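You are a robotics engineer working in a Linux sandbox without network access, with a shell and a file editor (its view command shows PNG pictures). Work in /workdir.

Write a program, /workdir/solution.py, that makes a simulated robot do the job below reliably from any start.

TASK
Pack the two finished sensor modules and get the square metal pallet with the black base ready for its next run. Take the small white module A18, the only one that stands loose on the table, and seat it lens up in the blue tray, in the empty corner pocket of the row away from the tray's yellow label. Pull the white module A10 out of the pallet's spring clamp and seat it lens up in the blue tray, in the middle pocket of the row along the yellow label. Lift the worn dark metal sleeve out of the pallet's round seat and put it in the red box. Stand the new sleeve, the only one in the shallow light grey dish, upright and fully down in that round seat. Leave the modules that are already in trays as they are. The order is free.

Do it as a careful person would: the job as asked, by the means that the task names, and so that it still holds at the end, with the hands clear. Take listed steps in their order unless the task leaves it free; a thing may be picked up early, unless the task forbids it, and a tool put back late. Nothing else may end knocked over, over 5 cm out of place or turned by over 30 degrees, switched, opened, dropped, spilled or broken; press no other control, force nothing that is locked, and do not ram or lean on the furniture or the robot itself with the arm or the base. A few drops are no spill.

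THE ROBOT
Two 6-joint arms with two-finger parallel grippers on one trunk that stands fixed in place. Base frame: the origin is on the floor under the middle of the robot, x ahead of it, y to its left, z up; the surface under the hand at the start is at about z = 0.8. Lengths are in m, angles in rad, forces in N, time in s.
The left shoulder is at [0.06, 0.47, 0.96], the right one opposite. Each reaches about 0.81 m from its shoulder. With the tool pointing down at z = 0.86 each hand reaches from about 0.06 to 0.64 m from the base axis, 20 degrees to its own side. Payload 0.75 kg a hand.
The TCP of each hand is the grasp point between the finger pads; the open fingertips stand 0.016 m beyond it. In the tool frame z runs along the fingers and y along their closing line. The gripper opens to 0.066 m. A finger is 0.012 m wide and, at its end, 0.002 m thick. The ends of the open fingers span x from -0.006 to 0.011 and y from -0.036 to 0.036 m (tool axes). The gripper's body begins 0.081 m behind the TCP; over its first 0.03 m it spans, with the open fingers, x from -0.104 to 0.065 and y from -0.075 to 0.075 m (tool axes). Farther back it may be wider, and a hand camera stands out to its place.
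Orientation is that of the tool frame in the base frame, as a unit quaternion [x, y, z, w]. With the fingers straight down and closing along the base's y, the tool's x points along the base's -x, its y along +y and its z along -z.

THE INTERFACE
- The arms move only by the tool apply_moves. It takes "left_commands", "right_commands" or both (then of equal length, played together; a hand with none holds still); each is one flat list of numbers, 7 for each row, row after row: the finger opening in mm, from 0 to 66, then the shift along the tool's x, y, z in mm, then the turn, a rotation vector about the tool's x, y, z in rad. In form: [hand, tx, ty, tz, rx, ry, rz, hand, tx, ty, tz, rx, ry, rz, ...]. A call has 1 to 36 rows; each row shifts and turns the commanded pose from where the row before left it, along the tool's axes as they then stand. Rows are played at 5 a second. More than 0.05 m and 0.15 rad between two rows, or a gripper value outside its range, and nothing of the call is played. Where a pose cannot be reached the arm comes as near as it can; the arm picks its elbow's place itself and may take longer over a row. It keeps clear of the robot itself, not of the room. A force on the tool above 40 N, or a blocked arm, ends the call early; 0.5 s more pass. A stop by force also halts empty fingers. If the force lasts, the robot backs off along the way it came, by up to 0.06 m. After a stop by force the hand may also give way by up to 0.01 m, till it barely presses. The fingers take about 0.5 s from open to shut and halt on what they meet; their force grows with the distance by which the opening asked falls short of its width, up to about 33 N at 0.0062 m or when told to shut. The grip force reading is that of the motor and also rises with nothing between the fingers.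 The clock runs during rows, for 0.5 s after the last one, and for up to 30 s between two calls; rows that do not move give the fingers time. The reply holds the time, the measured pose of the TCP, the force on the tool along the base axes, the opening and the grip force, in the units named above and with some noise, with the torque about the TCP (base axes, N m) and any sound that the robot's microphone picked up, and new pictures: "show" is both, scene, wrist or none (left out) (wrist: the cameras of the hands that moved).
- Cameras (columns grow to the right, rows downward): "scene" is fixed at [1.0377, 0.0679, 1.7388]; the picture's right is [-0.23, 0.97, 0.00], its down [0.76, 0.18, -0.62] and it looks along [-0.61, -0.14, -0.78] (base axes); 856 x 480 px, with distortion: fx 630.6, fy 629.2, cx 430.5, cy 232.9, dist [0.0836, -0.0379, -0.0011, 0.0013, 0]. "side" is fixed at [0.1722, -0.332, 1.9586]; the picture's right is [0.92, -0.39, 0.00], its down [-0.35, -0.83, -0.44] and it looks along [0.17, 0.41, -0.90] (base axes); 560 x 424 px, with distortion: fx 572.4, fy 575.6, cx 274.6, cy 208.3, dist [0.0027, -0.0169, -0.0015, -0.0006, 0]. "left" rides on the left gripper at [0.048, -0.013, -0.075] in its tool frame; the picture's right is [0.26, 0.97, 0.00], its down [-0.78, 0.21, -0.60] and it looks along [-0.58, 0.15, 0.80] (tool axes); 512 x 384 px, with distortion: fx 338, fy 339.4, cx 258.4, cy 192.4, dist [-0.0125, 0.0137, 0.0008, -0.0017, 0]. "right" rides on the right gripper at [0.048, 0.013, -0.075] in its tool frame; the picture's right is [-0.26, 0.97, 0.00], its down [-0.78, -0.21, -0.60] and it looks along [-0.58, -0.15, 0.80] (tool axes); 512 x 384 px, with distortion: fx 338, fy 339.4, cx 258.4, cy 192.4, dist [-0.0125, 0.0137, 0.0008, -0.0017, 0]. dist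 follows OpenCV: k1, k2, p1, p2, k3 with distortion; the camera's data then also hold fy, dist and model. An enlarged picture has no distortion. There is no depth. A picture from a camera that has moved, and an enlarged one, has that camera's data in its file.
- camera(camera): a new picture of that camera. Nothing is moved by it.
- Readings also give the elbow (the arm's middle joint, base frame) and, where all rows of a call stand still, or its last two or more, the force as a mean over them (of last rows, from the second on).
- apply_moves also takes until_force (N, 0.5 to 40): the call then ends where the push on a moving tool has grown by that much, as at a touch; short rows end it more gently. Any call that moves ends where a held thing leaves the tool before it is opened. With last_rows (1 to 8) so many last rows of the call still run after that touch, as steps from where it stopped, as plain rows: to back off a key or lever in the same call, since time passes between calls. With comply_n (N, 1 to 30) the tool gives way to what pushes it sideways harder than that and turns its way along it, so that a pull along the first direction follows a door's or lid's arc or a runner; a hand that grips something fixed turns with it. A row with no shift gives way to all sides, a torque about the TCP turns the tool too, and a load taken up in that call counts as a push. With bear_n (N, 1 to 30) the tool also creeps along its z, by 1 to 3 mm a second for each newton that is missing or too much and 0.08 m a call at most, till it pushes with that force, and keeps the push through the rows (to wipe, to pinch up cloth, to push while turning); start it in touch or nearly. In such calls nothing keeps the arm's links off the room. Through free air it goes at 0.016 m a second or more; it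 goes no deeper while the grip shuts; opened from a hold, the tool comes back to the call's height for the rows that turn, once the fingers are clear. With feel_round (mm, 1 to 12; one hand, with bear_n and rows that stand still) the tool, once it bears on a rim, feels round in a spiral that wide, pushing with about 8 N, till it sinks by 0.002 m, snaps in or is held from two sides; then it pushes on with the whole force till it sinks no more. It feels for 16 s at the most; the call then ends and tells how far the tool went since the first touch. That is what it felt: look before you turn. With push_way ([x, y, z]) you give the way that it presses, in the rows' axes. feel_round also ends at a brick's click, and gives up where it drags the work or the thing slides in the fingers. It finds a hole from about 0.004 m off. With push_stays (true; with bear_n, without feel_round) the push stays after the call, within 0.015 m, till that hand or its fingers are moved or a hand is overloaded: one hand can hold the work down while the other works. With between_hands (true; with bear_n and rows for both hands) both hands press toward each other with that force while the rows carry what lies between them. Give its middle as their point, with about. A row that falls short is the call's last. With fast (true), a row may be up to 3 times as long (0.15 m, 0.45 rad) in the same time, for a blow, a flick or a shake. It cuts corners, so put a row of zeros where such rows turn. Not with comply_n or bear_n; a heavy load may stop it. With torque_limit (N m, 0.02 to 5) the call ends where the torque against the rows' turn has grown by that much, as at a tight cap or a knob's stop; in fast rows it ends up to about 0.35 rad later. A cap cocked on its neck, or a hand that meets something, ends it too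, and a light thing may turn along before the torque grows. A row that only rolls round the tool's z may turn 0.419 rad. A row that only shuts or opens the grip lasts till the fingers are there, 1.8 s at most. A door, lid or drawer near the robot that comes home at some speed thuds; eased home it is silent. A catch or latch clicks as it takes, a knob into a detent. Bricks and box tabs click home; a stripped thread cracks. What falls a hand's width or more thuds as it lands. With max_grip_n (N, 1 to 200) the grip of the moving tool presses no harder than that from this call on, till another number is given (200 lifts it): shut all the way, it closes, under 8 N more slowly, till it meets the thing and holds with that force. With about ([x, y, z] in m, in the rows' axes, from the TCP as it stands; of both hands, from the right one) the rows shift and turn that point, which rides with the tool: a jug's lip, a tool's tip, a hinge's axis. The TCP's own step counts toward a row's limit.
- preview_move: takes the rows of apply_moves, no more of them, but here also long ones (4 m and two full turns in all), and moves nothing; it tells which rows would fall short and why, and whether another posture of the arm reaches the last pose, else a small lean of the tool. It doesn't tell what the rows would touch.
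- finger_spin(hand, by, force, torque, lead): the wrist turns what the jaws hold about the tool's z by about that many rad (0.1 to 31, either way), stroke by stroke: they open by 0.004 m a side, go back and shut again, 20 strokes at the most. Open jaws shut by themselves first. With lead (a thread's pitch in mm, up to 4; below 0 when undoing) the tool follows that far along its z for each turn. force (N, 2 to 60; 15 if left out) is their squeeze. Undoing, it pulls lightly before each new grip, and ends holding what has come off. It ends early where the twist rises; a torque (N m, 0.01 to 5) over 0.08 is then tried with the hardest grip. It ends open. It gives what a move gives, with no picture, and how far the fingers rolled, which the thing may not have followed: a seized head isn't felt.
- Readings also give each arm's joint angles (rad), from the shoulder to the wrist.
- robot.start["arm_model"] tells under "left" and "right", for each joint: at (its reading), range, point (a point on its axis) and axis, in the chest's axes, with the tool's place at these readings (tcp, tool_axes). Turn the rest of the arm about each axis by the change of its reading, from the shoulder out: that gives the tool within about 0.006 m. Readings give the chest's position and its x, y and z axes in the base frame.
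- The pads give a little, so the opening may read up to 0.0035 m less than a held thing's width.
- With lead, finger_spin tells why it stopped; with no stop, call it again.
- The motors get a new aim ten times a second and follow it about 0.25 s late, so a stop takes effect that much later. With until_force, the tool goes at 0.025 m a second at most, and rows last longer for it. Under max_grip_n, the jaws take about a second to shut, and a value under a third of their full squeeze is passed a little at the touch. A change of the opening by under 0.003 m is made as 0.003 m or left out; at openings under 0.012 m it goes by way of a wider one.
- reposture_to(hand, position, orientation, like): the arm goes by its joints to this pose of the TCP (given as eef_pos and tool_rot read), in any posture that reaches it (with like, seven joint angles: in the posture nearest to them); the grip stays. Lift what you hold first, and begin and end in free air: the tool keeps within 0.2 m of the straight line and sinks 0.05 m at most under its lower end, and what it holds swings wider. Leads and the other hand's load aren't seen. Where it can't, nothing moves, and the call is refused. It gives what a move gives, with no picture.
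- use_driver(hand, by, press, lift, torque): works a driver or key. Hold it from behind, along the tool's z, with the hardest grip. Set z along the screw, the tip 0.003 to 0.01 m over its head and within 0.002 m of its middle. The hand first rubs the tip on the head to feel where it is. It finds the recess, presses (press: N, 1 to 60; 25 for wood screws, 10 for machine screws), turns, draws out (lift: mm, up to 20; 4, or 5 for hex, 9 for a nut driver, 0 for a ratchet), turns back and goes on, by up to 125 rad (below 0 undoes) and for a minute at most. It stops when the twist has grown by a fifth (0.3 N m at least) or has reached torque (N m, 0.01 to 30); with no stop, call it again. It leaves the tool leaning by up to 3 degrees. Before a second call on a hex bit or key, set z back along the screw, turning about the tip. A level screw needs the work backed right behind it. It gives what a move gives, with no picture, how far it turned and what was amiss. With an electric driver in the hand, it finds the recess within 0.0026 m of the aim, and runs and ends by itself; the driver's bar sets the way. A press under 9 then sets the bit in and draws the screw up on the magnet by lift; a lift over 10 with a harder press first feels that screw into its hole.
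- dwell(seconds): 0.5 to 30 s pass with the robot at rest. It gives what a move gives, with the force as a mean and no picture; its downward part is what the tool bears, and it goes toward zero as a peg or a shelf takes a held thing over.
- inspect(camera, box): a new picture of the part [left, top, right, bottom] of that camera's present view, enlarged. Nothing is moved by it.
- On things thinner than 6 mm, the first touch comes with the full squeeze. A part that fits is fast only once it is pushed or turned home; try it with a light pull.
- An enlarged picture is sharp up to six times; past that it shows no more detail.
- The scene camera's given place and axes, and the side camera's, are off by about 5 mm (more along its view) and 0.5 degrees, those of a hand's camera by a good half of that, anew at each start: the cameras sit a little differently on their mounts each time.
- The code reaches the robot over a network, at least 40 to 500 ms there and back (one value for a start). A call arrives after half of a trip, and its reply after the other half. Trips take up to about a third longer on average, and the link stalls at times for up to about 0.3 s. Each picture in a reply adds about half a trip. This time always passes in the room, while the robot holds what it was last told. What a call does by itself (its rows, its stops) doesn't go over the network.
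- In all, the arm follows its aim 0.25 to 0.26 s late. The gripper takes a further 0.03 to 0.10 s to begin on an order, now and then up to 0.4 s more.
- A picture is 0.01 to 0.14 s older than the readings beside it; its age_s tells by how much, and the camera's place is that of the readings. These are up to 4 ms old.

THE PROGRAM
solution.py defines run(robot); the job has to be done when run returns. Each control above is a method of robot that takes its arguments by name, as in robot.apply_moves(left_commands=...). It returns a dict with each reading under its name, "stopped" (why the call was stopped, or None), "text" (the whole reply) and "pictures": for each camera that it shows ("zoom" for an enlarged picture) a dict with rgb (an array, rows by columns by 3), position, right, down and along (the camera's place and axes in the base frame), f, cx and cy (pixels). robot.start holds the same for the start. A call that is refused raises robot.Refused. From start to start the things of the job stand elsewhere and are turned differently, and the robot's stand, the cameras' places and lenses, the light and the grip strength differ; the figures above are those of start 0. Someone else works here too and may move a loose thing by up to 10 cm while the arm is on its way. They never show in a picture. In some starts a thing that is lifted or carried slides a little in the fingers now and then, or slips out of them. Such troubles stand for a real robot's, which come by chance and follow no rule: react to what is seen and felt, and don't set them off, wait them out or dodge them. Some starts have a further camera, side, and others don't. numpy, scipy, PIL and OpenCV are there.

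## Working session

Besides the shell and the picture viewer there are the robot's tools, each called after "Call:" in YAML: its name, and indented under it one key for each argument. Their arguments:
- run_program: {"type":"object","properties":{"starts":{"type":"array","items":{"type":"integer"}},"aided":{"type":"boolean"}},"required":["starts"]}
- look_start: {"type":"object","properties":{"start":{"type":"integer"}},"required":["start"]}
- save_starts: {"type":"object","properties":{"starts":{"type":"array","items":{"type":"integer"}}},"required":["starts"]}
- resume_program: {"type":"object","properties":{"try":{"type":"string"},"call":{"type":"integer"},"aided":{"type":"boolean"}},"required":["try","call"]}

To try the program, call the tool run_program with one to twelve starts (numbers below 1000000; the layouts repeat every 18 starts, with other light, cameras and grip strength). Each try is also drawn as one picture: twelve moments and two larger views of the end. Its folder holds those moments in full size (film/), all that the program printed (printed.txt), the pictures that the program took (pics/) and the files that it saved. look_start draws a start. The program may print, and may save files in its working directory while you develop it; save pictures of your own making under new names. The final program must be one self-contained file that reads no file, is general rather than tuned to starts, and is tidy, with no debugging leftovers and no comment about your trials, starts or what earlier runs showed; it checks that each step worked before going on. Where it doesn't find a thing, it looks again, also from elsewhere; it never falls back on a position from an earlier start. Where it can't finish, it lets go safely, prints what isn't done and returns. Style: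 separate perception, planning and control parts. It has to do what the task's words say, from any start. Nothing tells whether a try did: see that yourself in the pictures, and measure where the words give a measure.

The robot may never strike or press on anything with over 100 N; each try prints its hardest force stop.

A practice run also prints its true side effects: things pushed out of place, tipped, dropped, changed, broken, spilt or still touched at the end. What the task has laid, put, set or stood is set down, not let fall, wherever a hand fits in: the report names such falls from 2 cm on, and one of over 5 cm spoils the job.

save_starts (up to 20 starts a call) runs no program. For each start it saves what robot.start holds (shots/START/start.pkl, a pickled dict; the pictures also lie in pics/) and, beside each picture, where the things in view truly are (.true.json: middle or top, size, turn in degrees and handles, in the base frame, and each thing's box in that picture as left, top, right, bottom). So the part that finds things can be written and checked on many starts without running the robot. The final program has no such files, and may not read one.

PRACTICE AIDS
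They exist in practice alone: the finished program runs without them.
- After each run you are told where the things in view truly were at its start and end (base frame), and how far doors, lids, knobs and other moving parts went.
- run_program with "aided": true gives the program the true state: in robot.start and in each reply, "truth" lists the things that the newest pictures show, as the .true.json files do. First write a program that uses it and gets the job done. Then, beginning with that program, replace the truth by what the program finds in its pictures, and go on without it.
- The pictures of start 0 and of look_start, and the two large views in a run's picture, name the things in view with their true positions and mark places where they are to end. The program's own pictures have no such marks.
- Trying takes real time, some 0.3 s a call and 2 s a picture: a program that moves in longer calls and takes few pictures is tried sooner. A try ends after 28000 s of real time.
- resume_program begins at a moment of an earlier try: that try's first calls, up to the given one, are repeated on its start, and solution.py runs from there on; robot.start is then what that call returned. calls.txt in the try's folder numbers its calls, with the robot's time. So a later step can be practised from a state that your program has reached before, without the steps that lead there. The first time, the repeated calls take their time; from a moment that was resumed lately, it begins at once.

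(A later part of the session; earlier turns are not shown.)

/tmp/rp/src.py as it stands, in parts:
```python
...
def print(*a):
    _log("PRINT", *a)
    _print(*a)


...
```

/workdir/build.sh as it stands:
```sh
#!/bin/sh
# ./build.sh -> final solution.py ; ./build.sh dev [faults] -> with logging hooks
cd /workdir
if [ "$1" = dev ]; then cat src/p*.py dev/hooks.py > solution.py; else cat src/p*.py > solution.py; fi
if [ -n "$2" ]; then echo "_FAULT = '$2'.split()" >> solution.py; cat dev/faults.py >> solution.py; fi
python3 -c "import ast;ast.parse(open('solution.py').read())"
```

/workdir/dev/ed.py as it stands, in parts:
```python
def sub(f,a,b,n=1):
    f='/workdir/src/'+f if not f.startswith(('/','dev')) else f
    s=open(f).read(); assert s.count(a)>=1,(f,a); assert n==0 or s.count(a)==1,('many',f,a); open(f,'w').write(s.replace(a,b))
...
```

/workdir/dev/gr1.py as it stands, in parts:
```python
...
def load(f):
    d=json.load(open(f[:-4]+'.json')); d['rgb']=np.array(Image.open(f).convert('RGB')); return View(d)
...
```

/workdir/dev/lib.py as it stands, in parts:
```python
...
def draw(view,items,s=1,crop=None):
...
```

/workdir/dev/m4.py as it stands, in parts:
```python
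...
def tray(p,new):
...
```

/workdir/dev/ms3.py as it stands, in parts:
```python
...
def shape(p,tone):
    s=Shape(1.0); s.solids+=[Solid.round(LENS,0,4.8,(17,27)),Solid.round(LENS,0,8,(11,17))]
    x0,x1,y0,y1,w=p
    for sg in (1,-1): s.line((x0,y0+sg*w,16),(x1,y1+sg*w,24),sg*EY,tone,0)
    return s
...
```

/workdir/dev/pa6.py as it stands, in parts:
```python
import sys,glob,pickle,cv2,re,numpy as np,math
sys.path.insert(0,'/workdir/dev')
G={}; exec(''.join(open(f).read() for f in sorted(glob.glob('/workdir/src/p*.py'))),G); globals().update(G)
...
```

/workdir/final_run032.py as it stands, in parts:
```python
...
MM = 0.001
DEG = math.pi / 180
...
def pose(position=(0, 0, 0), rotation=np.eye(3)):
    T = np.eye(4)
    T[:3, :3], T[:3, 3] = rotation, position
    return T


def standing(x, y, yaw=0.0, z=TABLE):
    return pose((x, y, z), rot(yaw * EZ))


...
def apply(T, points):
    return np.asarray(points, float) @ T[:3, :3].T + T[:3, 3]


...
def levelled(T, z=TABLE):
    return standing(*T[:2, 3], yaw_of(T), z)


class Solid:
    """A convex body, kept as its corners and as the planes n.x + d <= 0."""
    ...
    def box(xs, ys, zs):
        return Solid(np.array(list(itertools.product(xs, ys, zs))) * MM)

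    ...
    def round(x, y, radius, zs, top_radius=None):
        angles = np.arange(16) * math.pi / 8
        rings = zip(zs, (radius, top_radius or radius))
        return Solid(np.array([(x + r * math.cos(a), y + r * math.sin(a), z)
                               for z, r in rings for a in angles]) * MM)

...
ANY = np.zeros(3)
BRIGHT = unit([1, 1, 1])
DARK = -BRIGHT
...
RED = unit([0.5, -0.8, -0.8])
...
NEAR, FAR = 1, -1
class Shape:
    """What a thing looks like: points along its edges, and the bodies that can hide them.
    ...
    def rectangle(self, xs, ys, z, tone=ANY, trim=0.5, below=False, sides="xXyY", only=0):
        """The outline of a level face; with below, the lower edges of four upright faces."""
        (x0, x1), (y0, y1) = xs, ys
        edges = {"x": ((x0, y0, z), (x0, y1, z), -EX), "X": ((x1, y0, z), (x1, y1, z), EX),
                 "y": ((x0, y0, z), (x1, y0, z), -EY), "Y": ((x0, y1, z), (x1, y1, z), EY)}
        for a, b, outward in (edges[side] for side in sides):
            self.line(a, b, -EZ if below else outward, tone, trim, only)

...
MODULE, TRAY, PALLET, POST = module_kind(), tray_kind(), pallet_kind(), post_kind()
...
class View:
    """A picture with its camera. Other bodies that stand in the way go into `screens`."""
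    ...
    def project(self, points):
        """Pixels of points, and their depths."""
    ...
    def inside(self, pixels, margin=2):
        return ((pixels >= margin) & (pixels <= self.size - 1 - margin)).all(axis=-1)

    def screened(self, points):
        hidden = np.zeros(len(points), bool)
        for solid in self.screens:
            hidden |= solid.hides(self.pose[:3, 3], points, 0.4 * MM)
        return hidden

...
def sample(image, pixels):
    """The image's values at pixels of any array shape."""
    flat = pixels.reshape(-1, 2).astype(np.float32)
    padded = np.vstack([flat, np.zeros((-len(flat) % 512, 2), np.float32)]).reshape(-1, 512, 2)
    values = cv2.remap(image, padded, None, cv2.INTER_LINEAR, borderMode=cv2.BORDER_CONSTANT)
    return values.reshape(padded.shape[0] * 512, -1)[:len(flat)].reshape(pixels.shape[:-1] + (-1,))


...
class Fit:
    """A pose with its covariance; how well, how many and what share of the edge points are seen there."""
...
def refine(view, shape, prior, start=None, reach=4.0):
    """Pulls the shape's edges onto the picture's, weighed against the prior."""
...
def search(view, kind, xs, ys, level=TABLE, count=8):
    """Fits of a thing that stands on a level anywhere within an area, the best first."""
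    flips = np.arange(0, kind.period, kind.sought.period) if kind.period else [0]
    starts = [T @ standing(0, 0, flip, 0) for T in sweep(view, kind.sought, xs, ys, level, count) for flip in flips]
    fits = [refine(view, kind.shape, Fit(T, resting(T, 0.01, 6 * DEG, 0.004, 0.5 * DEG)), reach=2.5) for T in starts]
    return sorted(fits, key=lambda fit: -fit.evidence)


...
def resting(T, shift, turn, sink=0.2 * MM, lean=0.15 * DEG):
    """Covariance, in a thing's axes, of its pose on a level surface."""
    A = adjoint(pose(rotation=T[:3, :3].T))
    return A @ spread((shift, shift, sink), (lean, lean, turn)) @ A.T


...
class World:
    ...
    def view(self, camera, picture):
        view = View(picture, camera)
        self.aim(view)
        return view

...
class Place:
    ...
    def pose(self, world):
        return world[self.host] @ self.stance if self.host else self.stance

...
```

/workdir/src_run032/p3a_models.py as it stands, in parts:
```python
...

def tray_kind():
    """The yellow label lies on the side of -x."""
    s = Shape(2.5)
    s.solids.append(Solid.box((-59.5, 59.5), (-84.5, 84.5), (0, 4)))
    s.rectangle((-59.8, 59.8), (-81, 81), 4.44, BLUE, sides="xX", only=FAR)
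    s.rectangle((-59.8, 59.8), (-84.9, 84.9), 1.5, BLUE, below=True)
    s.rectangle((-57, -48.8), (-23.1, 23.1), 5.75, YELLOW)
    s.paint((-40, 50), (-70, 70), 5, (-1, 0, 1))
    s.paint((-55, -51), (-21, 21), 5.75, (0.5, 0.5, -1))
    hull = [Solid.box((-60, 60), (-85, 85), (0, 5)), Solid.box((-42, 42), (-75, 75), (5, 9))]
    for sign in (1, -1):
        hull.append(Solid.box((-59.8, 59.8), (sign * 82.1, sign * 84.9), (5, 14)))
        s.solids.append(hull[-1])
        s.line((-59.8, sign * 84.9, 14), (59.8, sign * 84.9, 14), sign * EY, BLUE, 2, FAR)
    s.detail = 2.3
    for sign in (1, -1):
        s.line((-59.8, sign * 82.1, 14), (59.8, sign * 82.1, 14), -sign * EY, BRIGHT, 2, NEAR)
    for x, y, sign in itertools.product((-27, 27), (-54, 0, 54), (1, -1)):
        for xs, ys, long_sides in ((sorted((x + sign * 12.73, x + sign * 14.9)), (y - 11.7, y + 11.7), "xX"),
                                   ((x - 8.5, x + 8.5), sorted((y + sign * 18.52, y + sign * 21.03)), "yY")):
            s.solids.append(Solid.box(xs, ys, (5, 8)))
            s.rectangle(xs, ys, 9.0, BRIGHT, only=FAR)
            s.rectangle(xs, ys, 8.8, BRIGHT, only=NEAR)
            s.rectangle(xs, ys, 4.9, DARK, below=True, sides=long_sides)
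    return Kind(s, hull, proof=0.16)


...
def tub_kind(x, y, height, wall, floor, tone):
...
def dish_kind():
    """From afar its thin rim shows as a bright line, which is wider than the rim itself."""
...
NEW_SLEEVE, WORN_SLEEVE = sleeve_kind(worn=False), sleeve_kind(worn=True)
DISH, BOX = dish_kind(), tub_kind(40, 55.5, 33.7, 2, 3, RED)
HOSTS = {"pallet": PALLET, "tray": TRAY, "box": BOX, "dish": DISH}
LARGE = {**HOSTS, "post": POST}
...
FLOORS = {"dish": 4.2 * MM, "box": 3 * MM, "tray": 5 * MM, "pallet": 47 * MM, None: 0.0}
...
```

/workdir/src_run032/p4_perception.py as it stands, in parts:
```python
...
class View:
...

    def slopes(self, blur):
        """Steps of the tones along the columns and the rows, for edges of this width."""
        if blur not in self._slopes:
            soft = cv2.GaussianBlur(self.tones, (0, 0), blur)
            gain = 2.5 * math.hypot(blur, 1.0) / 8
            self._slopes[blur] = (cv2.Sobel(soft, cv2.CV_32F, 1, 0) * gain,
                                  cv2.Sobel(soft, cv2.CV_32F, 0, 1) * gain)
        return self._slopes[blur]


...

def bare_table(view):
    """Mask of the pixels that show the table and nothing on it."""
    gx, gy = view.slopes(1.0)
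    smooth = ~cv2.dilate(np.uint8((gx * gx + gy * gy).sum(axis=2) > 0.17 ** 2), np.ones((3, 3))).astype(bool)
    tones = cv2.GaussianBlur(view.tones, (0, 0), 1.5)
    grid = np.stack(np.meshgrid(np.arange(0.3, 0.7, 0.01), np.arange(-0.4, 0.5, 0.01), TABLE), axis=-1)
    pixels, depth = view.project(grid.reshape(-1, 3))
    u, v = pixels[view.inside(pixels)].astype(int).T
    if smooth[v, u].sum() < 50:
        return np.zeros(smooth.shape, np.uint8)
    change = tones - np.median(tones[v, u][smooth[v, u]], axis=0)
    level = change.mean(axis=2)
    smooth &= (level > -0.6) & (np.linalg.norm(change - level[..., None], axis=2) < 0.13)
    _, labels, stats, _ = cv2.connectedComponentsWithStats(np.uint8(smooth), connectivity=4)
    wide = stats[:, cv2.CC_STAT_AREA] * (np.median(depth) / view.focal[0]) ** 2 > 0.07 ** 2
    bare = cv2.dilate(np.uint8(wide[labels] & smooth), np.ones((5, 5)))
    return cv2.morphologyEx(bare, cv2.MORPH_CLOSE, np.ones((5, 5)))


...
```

```bash
cd /workdir && ./build.sh && cat > dev/rib1.py <<'EOF'
from lib import *
from gr1 import load
def ribs(variant):
    s = Shape(1.5)
    s.solids += MODULE.shape.solids
    s.detail = 2.3 if variant!='all' else 100
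    for sign in (1,-1):
        for xs, ys, long_sides in (((-11.7,11.7), sorted((sign*12.73, sign*14.9)), "yY"), (sorted((sign*18.52, sign*21.03)), (-8.5,8.5), "xX")):
            s.solids.append(Solid.box(xs, ys, (0,3)))
            if variant=='any':
                s.rectangle(xs, ys, 4.0, ANY)
                s.rectangle(xs, ys, 0, ANY, below=True, sides=long_sides)
            elif variant=='outer':
                side={('yY',1):'Y',('yY',-1):'y',('xX',1):'X',('xX',-1):'x'}[long_sides,sign]
                s.rectangle(xs, ys, 4.0, ANY, sides=side, only=FAR)
                s.rectangle(xs, ys, 0, ANY, below=True, sides=side)
            elif variant=='dark':
                side={('yY',1):'Y',('yY',-1):'y',('xX',1):'X',('xX',-1):'x'}[long_sides,sign]
                s.rectangle(xs, ys, 4.0, DARK, sides=side, only=FAR)
                s.rectangle(xs, ys, 0, DARK, below=True, sides=side)
            else:
                s.rectangle(xs, ys, 4.0, BRIGHT)
                s.rectangle(xs, ys, 0, DARK, below=True, sides=long_sides)
    return s
def data():
    D=[]
    for f in sorted(glob.glob('/workdir/runs/036_start*/ribs.pkl')):
        for d in pickle.load(open(f,'rb')):
            v=View(dict(rgb=d['rgb'],position=d['pose'][:3,3],right=d['pose'][:3,0],down=d['pose'][:3,1],along=d['pose'][:3,2],f=d['focal'][0],fy=d['focal'][1],cx=d['centre'][0]+.5,cy=d['centre'][1]+.5),d['cam'])
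            v.screens=[Solid(c) for c in d['screens']]
            d['view']=v; d['run']=f.split('/')[-2]; D.append(d)
    return D
if __name__=='__main__':
    S={k:ribs(k) for k in ('any','outer','dark','tone')}
    for d in sorted(data(),key=lambda d:(d['near'],d['cam'])):
        if d['ev']<0.25: continue
        T=d['T']
        r=[refine(d['view'],s,Fit(T,resting(T,0.7*MM,2*DEG)),reach=1.5) for s in S.values()]
        print(d['run'][4:],d['cam'][:2],int(d['near']),(T[:2,3]*1000).round(),'bare %.2f ev %.2f'%(d['bare'],d['ev']),' '.join('%.2f/%d'%(x.score,x.count) for x in r))
EOF
cd dev && python3 rib1.py > /tmp/rib1.txt; wc -l /tmp/rib1.txt; awk '$3==1' /tmp/rib1.txt | head -50; echo; awk '$3==0' /tmp/rib1.txt | awk 'NR%2==0' | head -60
```

```text
111 /tmp/rib1.txt
start0 le 1 [563. -42.] bare 0.84 ev 0.53 0.28/101 0.25/15 0.25/15 -0.11/101
start1 le 1 [603.  36.] bare 0.85 ev 0.59 0.29/106 0.30/42 -0.18/42 -0.14/106
start1 le 1 [604.  44.] bare 0.89 ev 0.51 0.14/110 0.14/44 -0.04/44 -0.06/110
start3 le 1 [477.   6.] bare 0.85 ev 0.56 0.35/97 0.21/26 0.21/26 -0.13/97
start4 le 1 [448.  42.] bare 0.84 ev 0.65 0.39/106 0.23/26 0.23/26 -0.37/106
start4 le 1 [447.  44.] bare 0.89 ev 0.55 0.29/111 0.30/23 0.12/30 -0.19/110
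start5 le 1 [571.  77.] bare 0.82 ev 0.54 0.44/92 0.06/28 0.03/28 0.01/92
start5 le 1 [570.  77.] bare 0.89 ev 0.54 0.27/110 0.10/23 0.09/23 -0.17/111
start5 le 1 [572.  77.] bare 0.89 ev 0.52 0.30/105 0.21/23 -0.01/23 -0.22/104
start8 le 1 [573. -15.] bare 0.82 ev 0.61 0.20/101 0.29/15 0.28/15 -0.14/101
start0 ri 1 [561. -42.] bare 0.85 ev 0.60 0.34/105 0.23/26 0.22/26 -0.25/105
start0 ri 1 [562. -40.] bare 0.89 ev 0.57 0.25/105 0.19/26 0.18/26 -0.16/105
start0 ri 1 [562. -39.] bare 0.89 ev 0.52 0.31/110 0.25/28 0.14/28 -0.06/110
start1 ri 1 [598.  38.] bare 0.81 ev 0.51 0.26/94 0.20/30 0.18/30 -0.24/94
start1 ri 1 [597.  39.] bare 0.89 ev 0.61 0.17/107 0.33/22 -0.15/22 -0.18/107
start3 ri 1 [471.   5.] bare 0.85 ev 0.55 0.37/93 0.24/29 0.23/29 -0.06/94
start3 ri 1 [469.   5.] bare 0.89 ev 0.57 0.24/108 0.22/27 0.17/27 -0.03/109
start3 ri 1 [477.   9.] bare 0.86 ev 0.60 0.25/109 0.24/30 0.07/30 -0.04/109
start4 ri 1 [444.  46.] bare 0.83 ev 0.51 0.34/94 0.36/29 0.36/29 -0.06/94
start4 ri 1 [443.  44.] bare 0.83 ev 0.41 0.32/81 0.17/13 0.18/13 -0.08/86
start5 ri 1 [570.  74.] bare 0.62 ev 0.59 0.30/92 0.27/29 0.27/29 -0.16/92
start8 ri 1 [568. -12.] bare 0.81 ev 0.55 0.33/105 0.29/26 0.29/26 -0.18/105
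start8 ri 1 [568. -12.] bare 0.89 ev 0.54 0.25/114 0.28/46 0.10/46 0.02/116
start8 ri 1 [568. -12.] bare 0.86 ev 0.52 0.29/112 0.30/31 0.13/31 -0.16/112
start0 sc 1 [563. -41.] bare 0.89 ev 0.57 0.24/120 0.31/37 0.12/37 -0.04/120
start1 sc 1 [603.  37.] bare 0.89 ev 0.54 0.30/109 0.27/44 0.16/44 0.08/109
start1 sc 1 [603.  37.] bare 0.77 ev 0.54 0.31/109 0.31/44 0.18/44 0.07/109
start3 sc 1 [478.   7.] bare 0.89 ev 0.48 0.30/113 0.19/35 0.02/35 -0.04/113
start4 sc 1 [448.  44.] bare 0.89 ev 0.46 0.31/119 0.24/41 0.18/41 -0.05/119
start5 sc 1 [572.  77.] bare 0.89 ev 0.54 0.25/106 0.12/31 0.03/31 -0.05/106
start8 sc 1 [573. -16.] bare 0.89 ev 0.57 0.27/124 0.15/36 0.15/36 -0.16/123
start0 si 1 [563. -40.] bare 0.89 ev 0.57 0.28/123 0.31/19 0.29/19 -0.07/123
start1 si 1 [604.  38.] bare 0.89 ev 0.61 0.30/120 0.18/26 0.18/26 -0.03/120
start3 si 1 [477.   8.] bare 0.89 ev 0.57 0.29/120 0.26/26 0.26/26 -0.10/120
start4 si 1 [449.  44.] bare 0.89 ev 0.55 0.28/120 0.00/0 0.00/0 -0.07/120
start5 si 1 [572.  76.] bare 0.89 ev 0.62 0.29/120 0.22/26 0.22/26 -0.09/120
start8 si 1 [573. -14.] bare 0.89 ev 0.59 0.29/120 0.00/0 0.00/0 -0.10/120

start4 le 0 [ 522. -319.] bare 0.00 ev 0.44 0.30/94 0.12/26 -0.53/26 -0.06/96
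start0 ri 0 [ 606. -385.] bare 0.47 ev 0.60 0.40/96 0.47/26 0.47/26 0.40/96
start0 ri 0 [ 605. -331.] bare 0.42 ev 0.51 0.50/87 0.55/29 -0.42/27 0.41/87
start0 ri 0 [ 604. -277.] bare 0.00 ev 0.48 0.44/102 0.33/31 0.10/31 0.25/102
start0 ri 0 [ 659. -380.] bare 0.00 ev 0.46 0.44/89 0.51/27 0.49/27 0.18/88
start1 ri 0 [ 517. -267.] bare 0.51 ev 0.51 0.62/113 0.67/49 0.04/49 0.62/113
start1 ri 0 [ 516. -267.] bare 0.51 ev 0.51 0.62/113 0.65/49 0.09/49 0.62/113
start1 ri 0 [ 573. -374.] bare 0.49 ev 0.53 0.51/105 0.61/19 0.53/19 0.50/105
start1 ri 0 [ 572. -379.] bare 0.06 ev 0.59 0.54/76 0.45/16 0.45/16 0.18/71
start3 ri 0 [ 528. -261.] bare 0.26 ev 0.54 0.47/103 0.61/26 0.06/26 0.25/102
start3 ri 0 [ 478. -309.] bare 0.59 ev 0.39 0.62/99 0.72/32 -0.01/32 0.58/99
start3 ri 0 [ 477. -309.] bare 0.52 ev 0.37 0.60/99 0.71/32 -0.01/32 0.57/99
start3 ri 0 [ 531. -255.] bare 0.52 ev 0.40 0.58/109 0.62/34 0.12/33 0.38/109
start3 ri 0 [ 481. -260.] bare 0.38 ev 0.52 0.46/105 0.36/26 0.32/26 0.38/105
start3 ri 0 [ 481. -260.] bare 0.09 ev 0.51 0.48/105 0.40/26 0.36/26 0.39/105
start3 ri 0 [ 479. -257.] bare 0.00 ev 0.48 0.55/94 0.54/26 -0.08/26 0.24/94
start3 ri 0 [ 533. -256.] bare 0.19 ev 0.48 0.46/98 0.41/35 0.38/35 0.25/98
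start4 ri 0 [ 574. -257.] bare 0.16 ev 0.57 0.48/95 0.59/26 0.07/26 0.25/95
start4 ri 0 [ 517. -257.] bare 0.37 ev 0.47 0.59/121 0.60/49 0.06/49 0.54/121
start4 ri 0 [ 571. -256.] bare 0.41 ev 0.57 0.50/118 0.54/37 0.00/37 0.37/118
start4 ri 0 [ 571. -263.] bare 0.22 ev 0.46 0.52/106 0.59/26 0.50/26 0.29/107
start4 ri 0 [ 570. -257.] bare 0.00 ev 0.47 0.48/90 0.56/28 0.05/28 0.11/90
start5 ri 0 [ 583. -323.] bare 0.57 ev 0.64 0.41/120 0.53/26 0.54/26 0.30/120
start5 ri 0 [ 586. -378.] bare 0.69 ev 0.54 0.42/106 0.53/20 0.56/20 0.31/105
start5 ri 0 [ 636. -267.] bare 0.63 ev 0.56 0.73/118 0.80/37 0.29/37 0.51/118
start5 ri 0 [ 587. -374.] bare 0.56 ev 0.40 0.55/49 0.00/0 0.00/0 0.40/45
start5 ri 0 [ 584. -266.] bare 0.30 ev 0.52 0.61/112 0.60/31 0.50/31 0.33/112
start5 ri 0 [ 638. -264.] bare 0.37 ev 0.53 0.65/102 0.62/38 0.24/38 0.63/102
start5 ri 0 [ 586. -376.] bare 0.29 ev 0.61 0.39/66 0.00/0 0.00/0 0.52/67
start8 ri 0 [ 558. -262.] bare 0.26 ev 0.58 0.47/101 0.58/26 0.18/26 0.23/101
start8 ri 0 [ 501. -316.] bare 0.69 ev 0.45 0.52/106 0.69/35 0.31/35 0.33/106
start8 ri 0 [ 500. -266.] bare 0.37 ev 0.52 0.48/105 0.48/26 0.29/26 0.41/105
start8 ri 0 [ 553. -260.] bare 0.11 ev 0.43 0.39/97 0.68/40 0.12/40 0.34/95
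start0 sc 0 [ 658. -280.] bare 0.00 ev 0.52 0.58/133 0.50/49 0.29/49 0.38/133
start4 sc 0 [ 575. -369.] bare 0.00 ev 0.43 0.57/50 0.74/15 0.17/16 0.46/49
start0 si 0 [ 660. -386.] bare 0.29 ev 0.41 0.42/127 0.43/30 0.03/30 0.32/127
start8 si 0 [ 504. -319.] bare 0.25 ev 0.56 0.27/120 0.19/15 0.19/15 0.04/120
```

```bash
cd /workdir && python3 - <<'EOF'
import sys
sys.path.insert(0,'/workdir/dev')
from ed import *

# --- models: ribs shared by the tray and a lone pocket
sub('p3a_models.py','''def tray_kind():
''','''def add_ribs(s, x, y):
    """The four ribs round one pocket of a tray."""
    for sign in (1, -1):
        for xs, ys, long_sides in ((sorted((x + sign * 12.73, x + sign * 14.9)), (y - 11.7, y + 11.7), "xX"),
                                   ((x - 8.5, x + 8.5), sorted((y + sign * 18.52, y + sign * 21.03)), "yY")):
            s.solids.append(Solid.box(xs, ys, (5, 8)))
            s.rectangle(xs, ys, 9.0, BRIGHT, only=FAR)
            s.rectangle(xs, ys, 8.8, BRIGHT, only=NEAR)
            s.rectangle(xs, ys, 4.9, DARK, below=True, sides=long_sides)


def filled_pocket():
    """A pocket of any tray, as much as a module in it leaves in sight."""
    s = Shape(1.5)
    s.detail = 2.3
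    s.solids.append(Solid.box((-10, 10), (-16, 16), (5, 16)))
    add_ribs(s, 0, 0)
    return s


def tray_kind():
''')
sub('p3a_models.py','''    for x, y, sign in itertools.product((-27, 27), (-54, 0, 54), (1, -1)):
        for xs, ys, long_sides in ((sorted((x + sign * 12.73, x + sign * 14.9)), (y - 11.7, y + 11.7), "xX"),
                                   ((x - 8.5, x + 8.5), sorted((y + sign * 18.52, y + sign * 21.03)), "yY")):
            s.solids.append(Solid.box(xs, ys, (5, 8)))
            s.rectangle(xs, ys, 9.0, BRIGHT, only=FAR)
            s.rectangle(xs, ys, 8.8, BRIGHT, only=NEAR)
            s.rectangle(xs, ys, 4.9, DARK, below=True, sides=long_sides)
''','''    for x, y in itertools.product((-27, 27), (-54, 0, 54)):
        add_ribs(s, x, y)
''')
sub('p3a_models.py','''DISH, BOX = dish_kind(), tub_kind(40, 55.5, 33.7, 2, 3, RED)
''','''DISH, BOX, FILLED_POCKET = dish_kind(), tub_kind(40, 55.5, 33.7, 2, 3, RED), filled_pocket()
''')
sub('p4_perception.py','''def bare_table(view):
''','''def in_pocket(view, T):
    """Whether the module at T has the ribs of a tray's pocket round it."""
    T = T @ standing(0, 0, 90 * DEG, -FLOORS["tray"])
    return refine(view, FILLED_POCKET, Fit(T, resting(T, 0.7 * MM, 2 * DEG)), reach=1.5).score > 0.2


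def bare_table(view):
''')
EOF
cat > dev/rib2.py <<'EOF'
from rib1 import *
R={0:[],1:[]}
for d in data():
    if d['ev']<0.25: continue
    T=levelled(d['T'])@standing(0,0,90*DEG,-5*MM)
    f=refine(d['view'],FILLED_POCKET,Fit(T,resting(T,0.7*MM,2*DEG)),reach=1.5)
    R[int(d['near'])].append((round(f.score,2),f.count,round(float(d['bare']),2),d['cam'][:2]))
print('true',sorted(R[1])[::-1][:10])
print('tray, bare>.3',sorted(r for r in R[0] if r[2]>.3)[:10])
print('tray, all',sorted(R[0])[:14],len(R[0]))
EOF
cd dev && python3 rib2.py
```

```text
true [(0.29, 53, 0.84, 'le'), (0.25, 90, 0.82, 'le'), (0.13, 53, 0.82, 'le'), (0.12, 84, 0.89, 'ri'), (0.03, 101, 0.89, 'sc'), (0.01, 91, 0.83, 'ri'), (0.0, 120, 0.89, 'si'), (0.0, 58, 0.83, 'ri'), (-0.01, 92, 0.85, 'ri'), (-0.02, 73, 0.86, 'ri')]
tray, bare>.3 [(-0.13, 68, 0.32, 'si'), (-0.1, 119, 0.44, 'ri'), (-0.08, 86, 0.59, 'ri'), (-0.07, 90, 0.4, 'ri'), (-0.0, 91, 0.52, 'ri'), (0.0, 91, 0.59, 'ri'), (0.02, 69, 0.37, 'ri'), (0.04, 117, 0.43, 'ri'), (0.08, 109, 0.47, 'ri'), (0.08, 118, 0.37, 'ri')]
tray, all [(-0.23, 94, 0.09, 'ri'), (-0.21, 101, 0.12, 'ri'), (-0.17, 92, 0.0, 'le'), (-0.15, 68, 0.25, 'si'), (-0.13, 68, 0.32, 'si'), (-0.1, 119, 0.44, 'ri'), (-0.08, 86, 0.59, 'ri'), (-0.07, 90, 0.4, 'ri'), (-0.01, 92, 0.27, 'le'), (0.0, 0, 0.29, 'ri'), (-0.0, 91, 0.52, 'ri'), (0.0, 91, 0.59, 'ri'), (0.0, 101, 0.12, 'sc'), (0.01, 94, 0.26, 'ri')] 74
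```

```bash
cd /workdir/dev && sed -i "s/T=levelled(d\['T'\])@/T=d['T']@/" rib2.py && python3 rib2.py
```

```text
true [(0.03, 115, 0.89, 'sc'), (0.02, 115, 0.77, 'sc'), (0.02, 105, 0.89, 'sc'), (0.02, 90, 0.82, 'le'), (-0.0, 52, 0.89, 'si'), (-0.02, 118, 0.89, 'ri'), (-0.02, 101, 0.89, 'sc'), (-0.02, 73, 0.86, 'ri'), (-0.03, 120, 0.89, 'si'), (-0.03, 120, 0.89, 'sc')]
tray, bare>.3 [(-0.1, 68, 0.32, 'si'), (-0.1, 86, 0.59, 'ri'), (0.03, 109, 0.47, 'ri'), (0.05, 83, 0.33, 'si'), (0.06, 54, 0.59, 'ri'), (0.18, 109, 0.62, 'ri'), (0.2, 64, 0.37, 'ri'), (0.26, 119, 0.44, 'ri'), (0.29, 92, 0.34, 'ri'), (0.29, 92, 0.48, 'ri')]
tray, all [(-0.15, 68, 0.25, 'si'), (-0.1, 68, 0.32, 'si'), (-0.1, 86, 0.59, 'ri'), (-0.06, 94, 0.0, 'le'), (0.0, 0, 0.29, 'ri'), (0.03, 109, 0.47, 'ri'), (0.05, 83, 0.33, 'si'), (0.06, 54, 0.59, 'ri'), (0.06, 92, 0.27, 'le'), (0.07, 109, 0.1, 'ri'), (0.15, 89, 0.0, 'ri'), (0.16, 86, 0.0, 'ri'), (0.17, 71, 0.06, 'ri'), (0.17, 87, 0.0, 'ri')] 74
```

```bash
cd /workdir/dev && cat > rib3.py <<'EOF'
from rib1 import *
ims=[]
for d in data():
    if d['ev']<0.25 or d['near'] or d['bare']<0.3: continue
    T=d['T']@standing(0,0,90*DEG,-5*MM)
    f=refine(d['view'],FILLED_POCKET,Fit(T,resting(T,0.7*MM,2*DEG)),reach=1.5)
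    if f.score<0.27:
        im=draw(d['view'],[(FILLED_POCKET,f.pose)])
        im=cv2.resize(im,(440,330))
        cv2.putText(im,'%s ev %.2f rib %.2f sh %.2f'%(d['cam'],d['ev'],f.score,d['share']),(5,20),0,0.6,(0,255,255),2)
        ims.append(im)
ims+=[ims[0]*0]*(-len(ims)%4)
cv2.imwrite('/workdir/v/rib3.png',np.vstack([np.hstack(ims[k:k+4]) for k in range(0,len(ims),4)]))
EOF
python3 rib3.py
```

```text
(no output)
```

View /workdir/v/rib3.png

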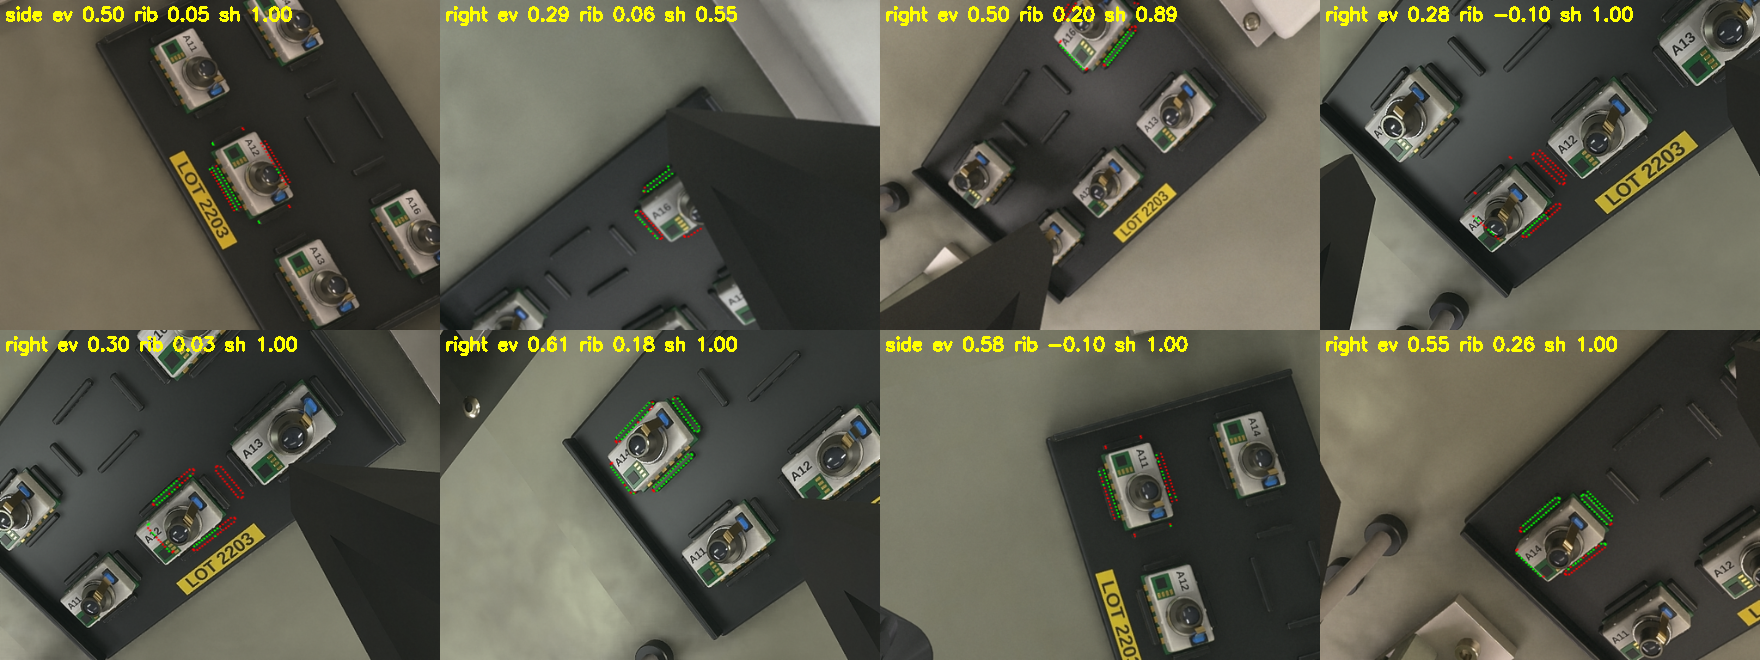

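```bash
cd /workdir/dev && cat > rib4.py <<'EOF'
from rib1 import *
def contrast(view,T,a=27,b=21):
    angles=np.arange(36)*math.pi/18
    ring=np.c_[a*np.cos(angles),b*np.sin(angles),np.zeros(36)]*MM
    top=np.array(list(itertools.product(np.linspace(-14,14,8),np.linspace(-8,8,5),[11])))*MM
    out=[]
    for pts in (ring,top):
        P=apply(T,pts); px,_=view.project(P); ok=view.inside(px)&~view.screened(P)
        out.append(sample(view.tones,px[ok]).mean(axis=1) if ok.any() else np.zeros(1))
    return [np.percentile(out[0],p)-np.percentile(out[1],q) for p,q in ((50,80),(70,80),(50,90),(70,90))]
R={0:[],1:[]}
for d in data():
    if d['ev']<0.25: continue
    T=d['T']@standing(0,0,90*DEG,-5*MM)
    f=refine(d['view'],FILLED_POCKET,Fit(T,resting(T,0.7*MM,2*DEG)),reach=1.5)
    R[int(d['near'])].append(contrast(d['view'],d['T'])+[f.score,d['bare'],d['ev']])
A,B=np.array(R[1]),np.array(R[0])
for k in range(4):
    print(k,'true min',np.sort(A[:,k])[:5],'max',A[:,k].max(),'tray max',np.sort(B[:,k])[::-1][:8])
print(B[np.argsort(-B[:,1])][:16])
EOF
python3 rib4.py
```

```text
0 true min [-0.529 -0.496 -0.49  -0.477 -0.467] max -0.1642899513244629 tray max [-0.556 -0.622 -0.634 -0.639 -0.661 -0.67  -0.677 -0.678]
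1 true min [-0.47  -0.452 -0.448 -0.433 -0.426] max -0.1468672752380371 tray max [-0.509 -0.526 -0.527 -0.595 -0.616 -0.627 -0.647 -0.647]
2 true min [-0.591 -0.588 -0.567 -0.567 -0.545] max -0.2976093292236328 tray max [-0.661 -0.704 -0.722 -0.748 -0.75  -0.752 -0.752 -0.765]
3 true min [-0.546 -0.54  -0.514 -0.498 -0.489] max -0.2740635871887207 tray max [-0.596 -0.63  -0.65  -0.677 -0.7   -0.704 -0.722 -0.725]
[[-0.661 -0.509 -0.748 -0.596 -0.104  0.593  0.275]
 [-0.556 -0.526 -0.661 -0.63   0.465  0.     0.516]
 [-0.773 -0.527 -0.896 -0.65   0.28   0.219  0.464]
 [-0.622 -0.595 -0.704 -0.677  0.507  0.63   0.559]
 [-0.639 -0.616 -0.722 -0.7    0.331  0.63   0.503]
 [-0.634 -0.627 -0.765 -0.757  0.568  0.478  0.357]
 [-0.867 -0.647 -0.924 -0.704  0.196  0.259  0.507]
 [-0.67  -0.647 -0.75  -0.727  0.353  0.298  0.522]
 [-0.855 -0.647 -0.941 -0.734  0.262  0.204  0.488]
 [-0.769 -0.648 -0.923 -0.802  0.379  0.235  0.487]
 [-0.77  -0.649 -0.843 -0.722  0.026  0.466  0.302]
 [-0.678 -0.651 -0.752 -0.725  0.363  0.399  0.518]
 [-0.768 -0.653 -0.921 -0.805  0.384  0.004  0.484]
 [-0.743 -0.664 -0.825 -0.746  0.061  0.588  0.285]
 [-0.677 -0.664 -0.752 -0.74   0.572  0.4    0.367]
 [-0.682 -0.664 -0.775 -0.757  0.481  0.52   0.373]]
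```

```bash
cd /workdir/dev && cat > rib5.py <<'EOF'
from rib1 import *
from gr1 import load
from multiprocessing import Pool
def contrast(view,T,a=27,b=21):
    angles=np.arange(36)*math.pi/18
    ring=np.c_[a*np.cos(angles),b*np.sin(angles),np.zeros(36)]*MM
    top=np.array(list(itertools.product(np.linspace(-14,14,8),np.linspace(-8,8,5),[11])))*MM
    out=[]
    for pts in (ring,top):
        P=apply(T,pts); px,_=view.project(P); ok=view.inside(px)&~view.screened(P)
        out.append(sample(view.tones,px[ok]).mean(axis=1) if ok.any() else np.zeros(1))
    return np.percentile(out[0],50)-np.percentile(out[1],80)
def one(f):
    cv2.setNumThreads(1)
    v=load(f); e=v.pose[:3,3]; r=v.pose[:3,:3]@np.r_[(v.size/2-v.centre)/v.focal,1]; c=e+r*(0.815-e[2])/r[2]
    span=np.linalg.norm(c-e)*v.size[1]/v.focal[1]
    if span>0.2 or c[0]<0.37: return
    fits=search(v,MODULE,(c[0]-.018,c[0]+.018),(c[1]-.018,c[1]+.018),count=3)
    if fits and fits[0].evidence>0.4:
        T=fits[0].pose@standing(0,0,90*DEG,-5*MM)
        rib=refine(v,FILLED_POCKET,Fit(T,resting(T,0.7*MM,2*DEG)),reach=1.5).score
        return f[14:],fits[0].pose[:2,3]*1000,fits[0].evidence,rib,contrast(v,fits[0].pose)
if __name__=='__main__':
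    F=sorted(f for r in ('02[5-9]','03[0-2]') for f in glob.glob(f'/workdir/runs/{r}_start*/pics/*_zoom.png'))
    print(len(F),flush=True)
    with Pool(os.cpu_count()) as p: R=[r for r in p.map(one,F,chunksize=4) if r]
    pickle.dump(R,open('/tmp/rib5.pkl','wb')); print(len(R))
EOF
nproc; OMP_NUM_THREADS=1 OPENBLAS_NUM_THREADS=1 timeout 560 python3 rib5.py
```

```text
2
1859
224
```

```bash
cd /workdir/dev && python3 - <<'EOF'
import pickle,numpy as np
R=pickle.load(open('/tmp/rib5.pkl','rb'))
R.sort(key=lambda r:r[4]-r[3])
for r in R[:45]: print(r[0][:14],r[0][-12:-9],r[1].round(),'ev %.2f rib %.2f c %.2f  comb %.2f'%(r[2],r[3],r[4],r[3]-r[4]))
EOF
```

```text
028_start126/p 135 [382. -69.] ev 0.44 rib 0.68 c -0.57  comb 1.25
030_start197/p 187 [ 488. -220.] ev 0.55 rib 0.64 c -0.59  comb 1.23
029_start167/p 168 [367. -72.] ev 0.46 rib 0.67 c -0.55  comb 1.22
027_start119/p 121 [ 422. -332.] ev 0.41 rib 0.61 c -0.59  comb 1.20
026_start108/p 143 [382. -64.] ev 0.47 rib 0.65 c -0.54  comb 1.20
028_start142/p 121 [472. -76.] ev 0.59 rib 0.60 c -0.57  comb 1.16
030_start176/p 144 [ 412. -125.] ev 0.42 rib 0.61 c -0.53  comb 1.14
027_start122/p 526 [ 409. -112.] ev 0.51 rib 0.57 c -0.55  comb 1.12
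028_start161/p 318 [ 491. -239.] ev 0.54 rib 0.65 c -0.46  comb 1.12
031_start207/p 158 [ 380. -126.] ev 0.57 rib 0.53 c -0.58  comb 1.11
028_start161/p 261 [ 491. -239.] ev 0.54 rib 0.65 c -0.46  comb 1.11
027_start122/p 378 [ 409. -112.] ev 0.51 rib 0.56 c -0.55  comb 1.11
030_start161/p 131 [ 491. -238.] ev 0.54 rib 0.65 c -0.45  comb 1.10
032_start215/p 147 [ 480. -217.] ev 0.42 rib 0.64 c -0.45  comb 1.10
031_start208/p 168 [378. -76.] ev 0.47 rib 0.63 c -0.47  comb 1.09
031_start209/p 135 [ 428. -315.] ev 0.43 rib 0.56 c -0.53  comb 1.09
027_start115/p 178 [ 527. -126.] ev 0.53 rib 0.55 c -0.54  comb 1.09
029_start162/p 138 [ 449. -118.] ev 0.52 rib 0.51 c -0.57  comb 1.08
028_start158/p 155 [ 415. -123.] ev 0.45 rib 0.68 c -0.39  comb 1.07
032_start215/p 146 [ 426. -165.] ev 0.49 rib 0.63 c -0.44  comb 1.07
029_start161/p 222 [ 493. -238.] ev 0.58 rib 0.64 c -0.43  comb 1.07
027_start123/p 101 [ 383. -266.] ev 0.47 rib 0.55 c -0.52  comb 1.07
029_start179/p 138 [ 469. -235.] ev 0.42 rib 0.55 c -0.51  comb 1.06
030_start197/p 186 [ 433. -169.] ev 0.59 rib 0.52 c -0.54  comb 1.06
029_start197/p 233 [ 436. -171.] ev 0.53 rib 0.58 c -0.48  comb 1.06
028_start122/p 153 [ 410. -112.] ev 0.48 rib 0.52 c -0.54  comb 1.06
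030_start177/p 117 [ 385. -286.] ev 0.60 rib 0.57 c -0.49  comb 1.05
031_start209/p 134 [ 374. -260.] ev 0.42 rib 0.56 c -0.48  comb 1.05
027_start124/p 114 [468. -76.] ev 0.44 rib 0.50 c -0.54  comb 1.04
030_start172/p 168 [ 445. -127.] ev 0.46 rib 0.53 c -0.51  comb 1.04
027_start107/p 163 [ 438. -173.] ev 0.56 rib 0.50 c -0.54  comb 1.04
031_start208/p 169 [ 433. -132.] ev 0.44 rib 0.53 c -0.51  comb 1.04
030_start179/p 121 [ 466. -237.] ev 0.48 rib 0.55 c -0.49  comb 1.04
027_start115/p 177 [473. -72.] ev 0.58 rib 0.55 c -0.48  comb 1.03
026_start107/p 200 [ 441. -171.] ev 0.53 rib 0.54 c -0.49  comb 1.03
030_start176/p 145 [ 466. -179.] ev 0.54 rib 0.56 c -0.46  comb 1.02
032_start221/p 153 [ 415. -128.] ev 0.53 rib 0.55 c -0.47  comb 1.02
030_start172/p 167 [392. -71.] ev 0.48 rib 0.58 c -0.43  comb 1.01
030_start169/p 197 [465. -65.] ev 0.46 rib 0.53 c -0.49  comb 1.01
026_start106/p 116 [468. -88.] ev 0.43 rib 0.52 c -0.49  comb 1.01
032_start216/p 225 [ 669. -272.] ev 0.54 rib 0.35 c -0.65  comb 1.01
027_start125/p 189 [ 416. -167.] ev 0.58 rib 0.49 c -0.51  comb 1.00
027_start118/p 163 [397. -65.] ev 0.45 rib 0.50 c -0.50  comb 1.00
032_start213/p 112 [ 434. -338.] ev 0.52 rib 0.45 c -0.54  comb 1.00
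025_start101/p 187 [ 429. -321.] ev 0.53 rib 0.47 c -0.52  comb 1.00
```

```bash
cd /workdir/dev && python3 - <<'EOF'
import pickle,numpy as np
R=pickle.load(open('/tmp/rib5.pkl','rb'))
R.sort(key=lambda r:r[4]-r[3])
S=[r for r in R if r[3]-r[4]<0.86]
print(len(S))
for r in S[:42]: print(r[0][:12],r[0][-12:-9],r[1].round(),'ev %.2f rib %.2f c %.2f  comb %.2f'%(r[2],r[3],r[4],r[3]-r[4]))
L=[r for r in S if r[3]<0.12]
print(len(L),np.sort([r[4] for r in L])[:12].round(2))
EOF
```

```text
134
025_start100 198 [395. -74.] ev 0.48 rib 0.44 c -0.41  comb 0.86
029_start125 238 [ 470. -221.] ev 0.65 rib 0.31 c -0.54  comb 0.84
025_start100 194 [395. -74.] ev 0.48 rib 0.43 c -0.40  comb 0.84
026_start104 142 [ 404. -108.] ev 0.52 rib 0.32 c -0.51  comb 0.84
030_start161 130 [ 437. -183.] ev 0.47 rib 0.45 c -0.38  comb 0.83
028_start158 156 [ 469. -178.] ev 0.49 rib 0.58 c -0.25  comb 0.83
032_start212 155 [ 413. -125.] ev 0.58 rib 0.33 c -0.49  comb 0.83
026_start106 115 [412. -35.] ev 0.52 rib 0.46 c -0.36  comb 0.82
026_start108 144 [ 438. -119.] ev 0.59 rib 0.46 c -0.35  comb 0.82
029_start162 137 [395. -63.] ev 0.48 rib 0.32 c -0.46  comb 0.78
025_start100 195 [ 449. -128.] ev 0.52 rib 0.30 c -0.45  comb 0.75
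030_start173 127 [ 439. -324.] ev 0.49 rib 0.21 c -0.54  comb 0.75
025_start100 199 [ 449. -128.] ev 0.53 rib 0.30 c -0.43  comb 0.73
032_start223 200 [ 527. -123.] ev 0.56 rib 0.18 c -0.54  comb 0.72
028_start140 155 [ 474. -172.] ev 0.55 rib 0.33 c -0.37  comb 0.70
030_start171 139 [ 392. -132.] ev 0.42 rib 0.27 c -0.41  comb 0.69
026_start105 138 [ 444. -310.] ev 0.50 rib 0.16 c -0.53  comb 0.69
032_start223 199 [473. -70.] ev 0.61 rib 0.16 c -0.53  comb 0.68
028_start143 164 [ 433. -168.] ev 0.50 rib 0.24 c -0.39  comb 0.63
031_start207 078 [450. 128.] ev 0.53 rib 0.10 c -0.52  comb 0.62
029_start176 158 [ 466. -181.] ev 0.45 rib 0.34 c -0.28  comb 0.62
027_start120 019 [414.   1.] ev 0.56 rib 0.10 c -0.44  comb 0.54
029_start162 019 [565. -25.] ev 0.49 rib 0.07 c -0.45  comb 0.52
031_start211 019 [416. -83.] ev 0.49 rib 0.04 c -0.44  comb 0.48
031_start210 020 [405.   7.] ev 0.52 rib 0.11 c -0.37  comb 0.48
030_start176 021 [562.  26.] ev 0.55 rib 0.03 c -0.44  comb 0.47
029_start176 022 [562.  26.] ev 0.55 rib 0.03 c -0.44  comb 0.46
032_start223 027 [607.  34.] ev 0.54 rib 0.13 c -0.34  comb 0.46
030_start174 018 [417.   6.] ev 0.48 rib 0.04 c -0.43  comb 0.46
029_start167 019 [572.  77.] ev 0.48 rib 0.02 c -0.44  comb 0.46
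032_start223 130 [608. 125.] ev 0.50 rib 0.13 c -0.33  comb 0.46
029_start165 019 [497.  -3.] ev 0.58 rib 0.10 c -0.34  comb 0.45
032_start216 111 [602. -73.] ev 0.46 rib 0.06 c -0.39  comb 0.45
031_start203 020 [579.  73.] ev 0.55 rib 0.06 c -0.38  comb 0.43
032_start223 102 [607.  34.] ev 0.53 rib 0.09 c -0.33  comb 0.42
032_start215 040 [ 570. -262.] ev 0.61 rib -0.03 c -0.44  comb 0.41
029_start179 021 [ 590. -251.] ev 0.49 rib 0.03 c -0.37  comb 0.41
030_start179 020 [ 590. -251.] ev 0.48 rib 0.05 c -0.35  comb 0.40
026_start111 019 [477. -18.] ev 0.49 rib 0.01 c -0.39  comb 0.40
030_start177 018 [ 641. -118.] ev 0.52 rib -0.04 c -0.42  comb 0.38
029_start166 019 [455.  39.] ev 0.56 rib -0.00 c -0.36  comb 0.36
029_start168 034 [496. -93.] ev 0.54 rib -0.06 c -0.42  comb 0.36
112 [-0.52 -0.45 -0.45 -0.44 -0.44 -0.44 -0.44 -0.44 -0.44 -0.43 -0.43 -0.43]
```

```bash
cd /workdir && python3 - <<'EOF'
import sys
sys.path.insert(0,'/workdir/dev')
from ed import *

span('p4_perception.py','def in_pocket(view, T):','def bare_table(view):','''def in_pocket(view, T):
    """Whether the module at T stands in some tray, by the ribs round it and by how dark its ground is."""
    angles = np.arange(36) * 10 * DEG
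    ring = np.c_[27 * np.cos(angles), 21 * np.sin(angles), 0 * angles]
    lid = np.array(list(itertools.product(np.linspace(-14, 14, 8), np.linspace(-8, 8, 5), [11])))
    ground, top = (view.brightness(apply(T, points * MM)) for points in (ring, lid))
    darkness = np.percentile(top, 80) - np.median(ground) if len(ground) and len(top) else 0.4
    T = T @ standing(0, 0, 90 * DEG, -FLOORS["tray"])
    return darkness + refine(view, FILLED_POCKET, Fit(T, resting(T, 0.7 * MM, 2 * DEG)), reach=1.5).score > 0.68


''')
sub('p4_perception.py','''    def slopes(self, blur):
''','''    def brightness(self, points):
        """The mean tone at each of the points that is in sight."""
        pixels, _ = self.project(points)
        return sample(self.tones, pixels).mean(axis=1)[self.inside(pixels) & ~self.screened(points)]

    def slopes(self, blur):
''')
EOF
cat dev/ed.py; grep -n "def bare_table" -B3 src/p4_perception.py
```

```text
def sub(f,a,b,n=1):
    f='/workdir/src/'+f if not f.startswith(('/','dev')) else f
    s=open(f).read(); assert s.count(a)>=1,(f,a); assert n==0 or s.count(a)==1,('many',f,a); open(f,'w').write(s.replace(a,b))
def span(f,a,b,new):
    "replace from the start of a up to (not including) b; b None = to the end"
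    f='/workdir/src/'+f if not f.startswith(('/','dev')) else f
    s=open(f).read(); i=s.index(a); j=len(s) if b is None else s.index(b,i+1); open(f,'w').write(s[:i]+new+s[j:])
316-    return darkness + refine(view, FILLED_POCKET, Fit(T, resting(T, 0.7 * MM, 2 * DEG)), reach=1.5).score > 0.68
317-
318-
319:def bare_table(view):
```

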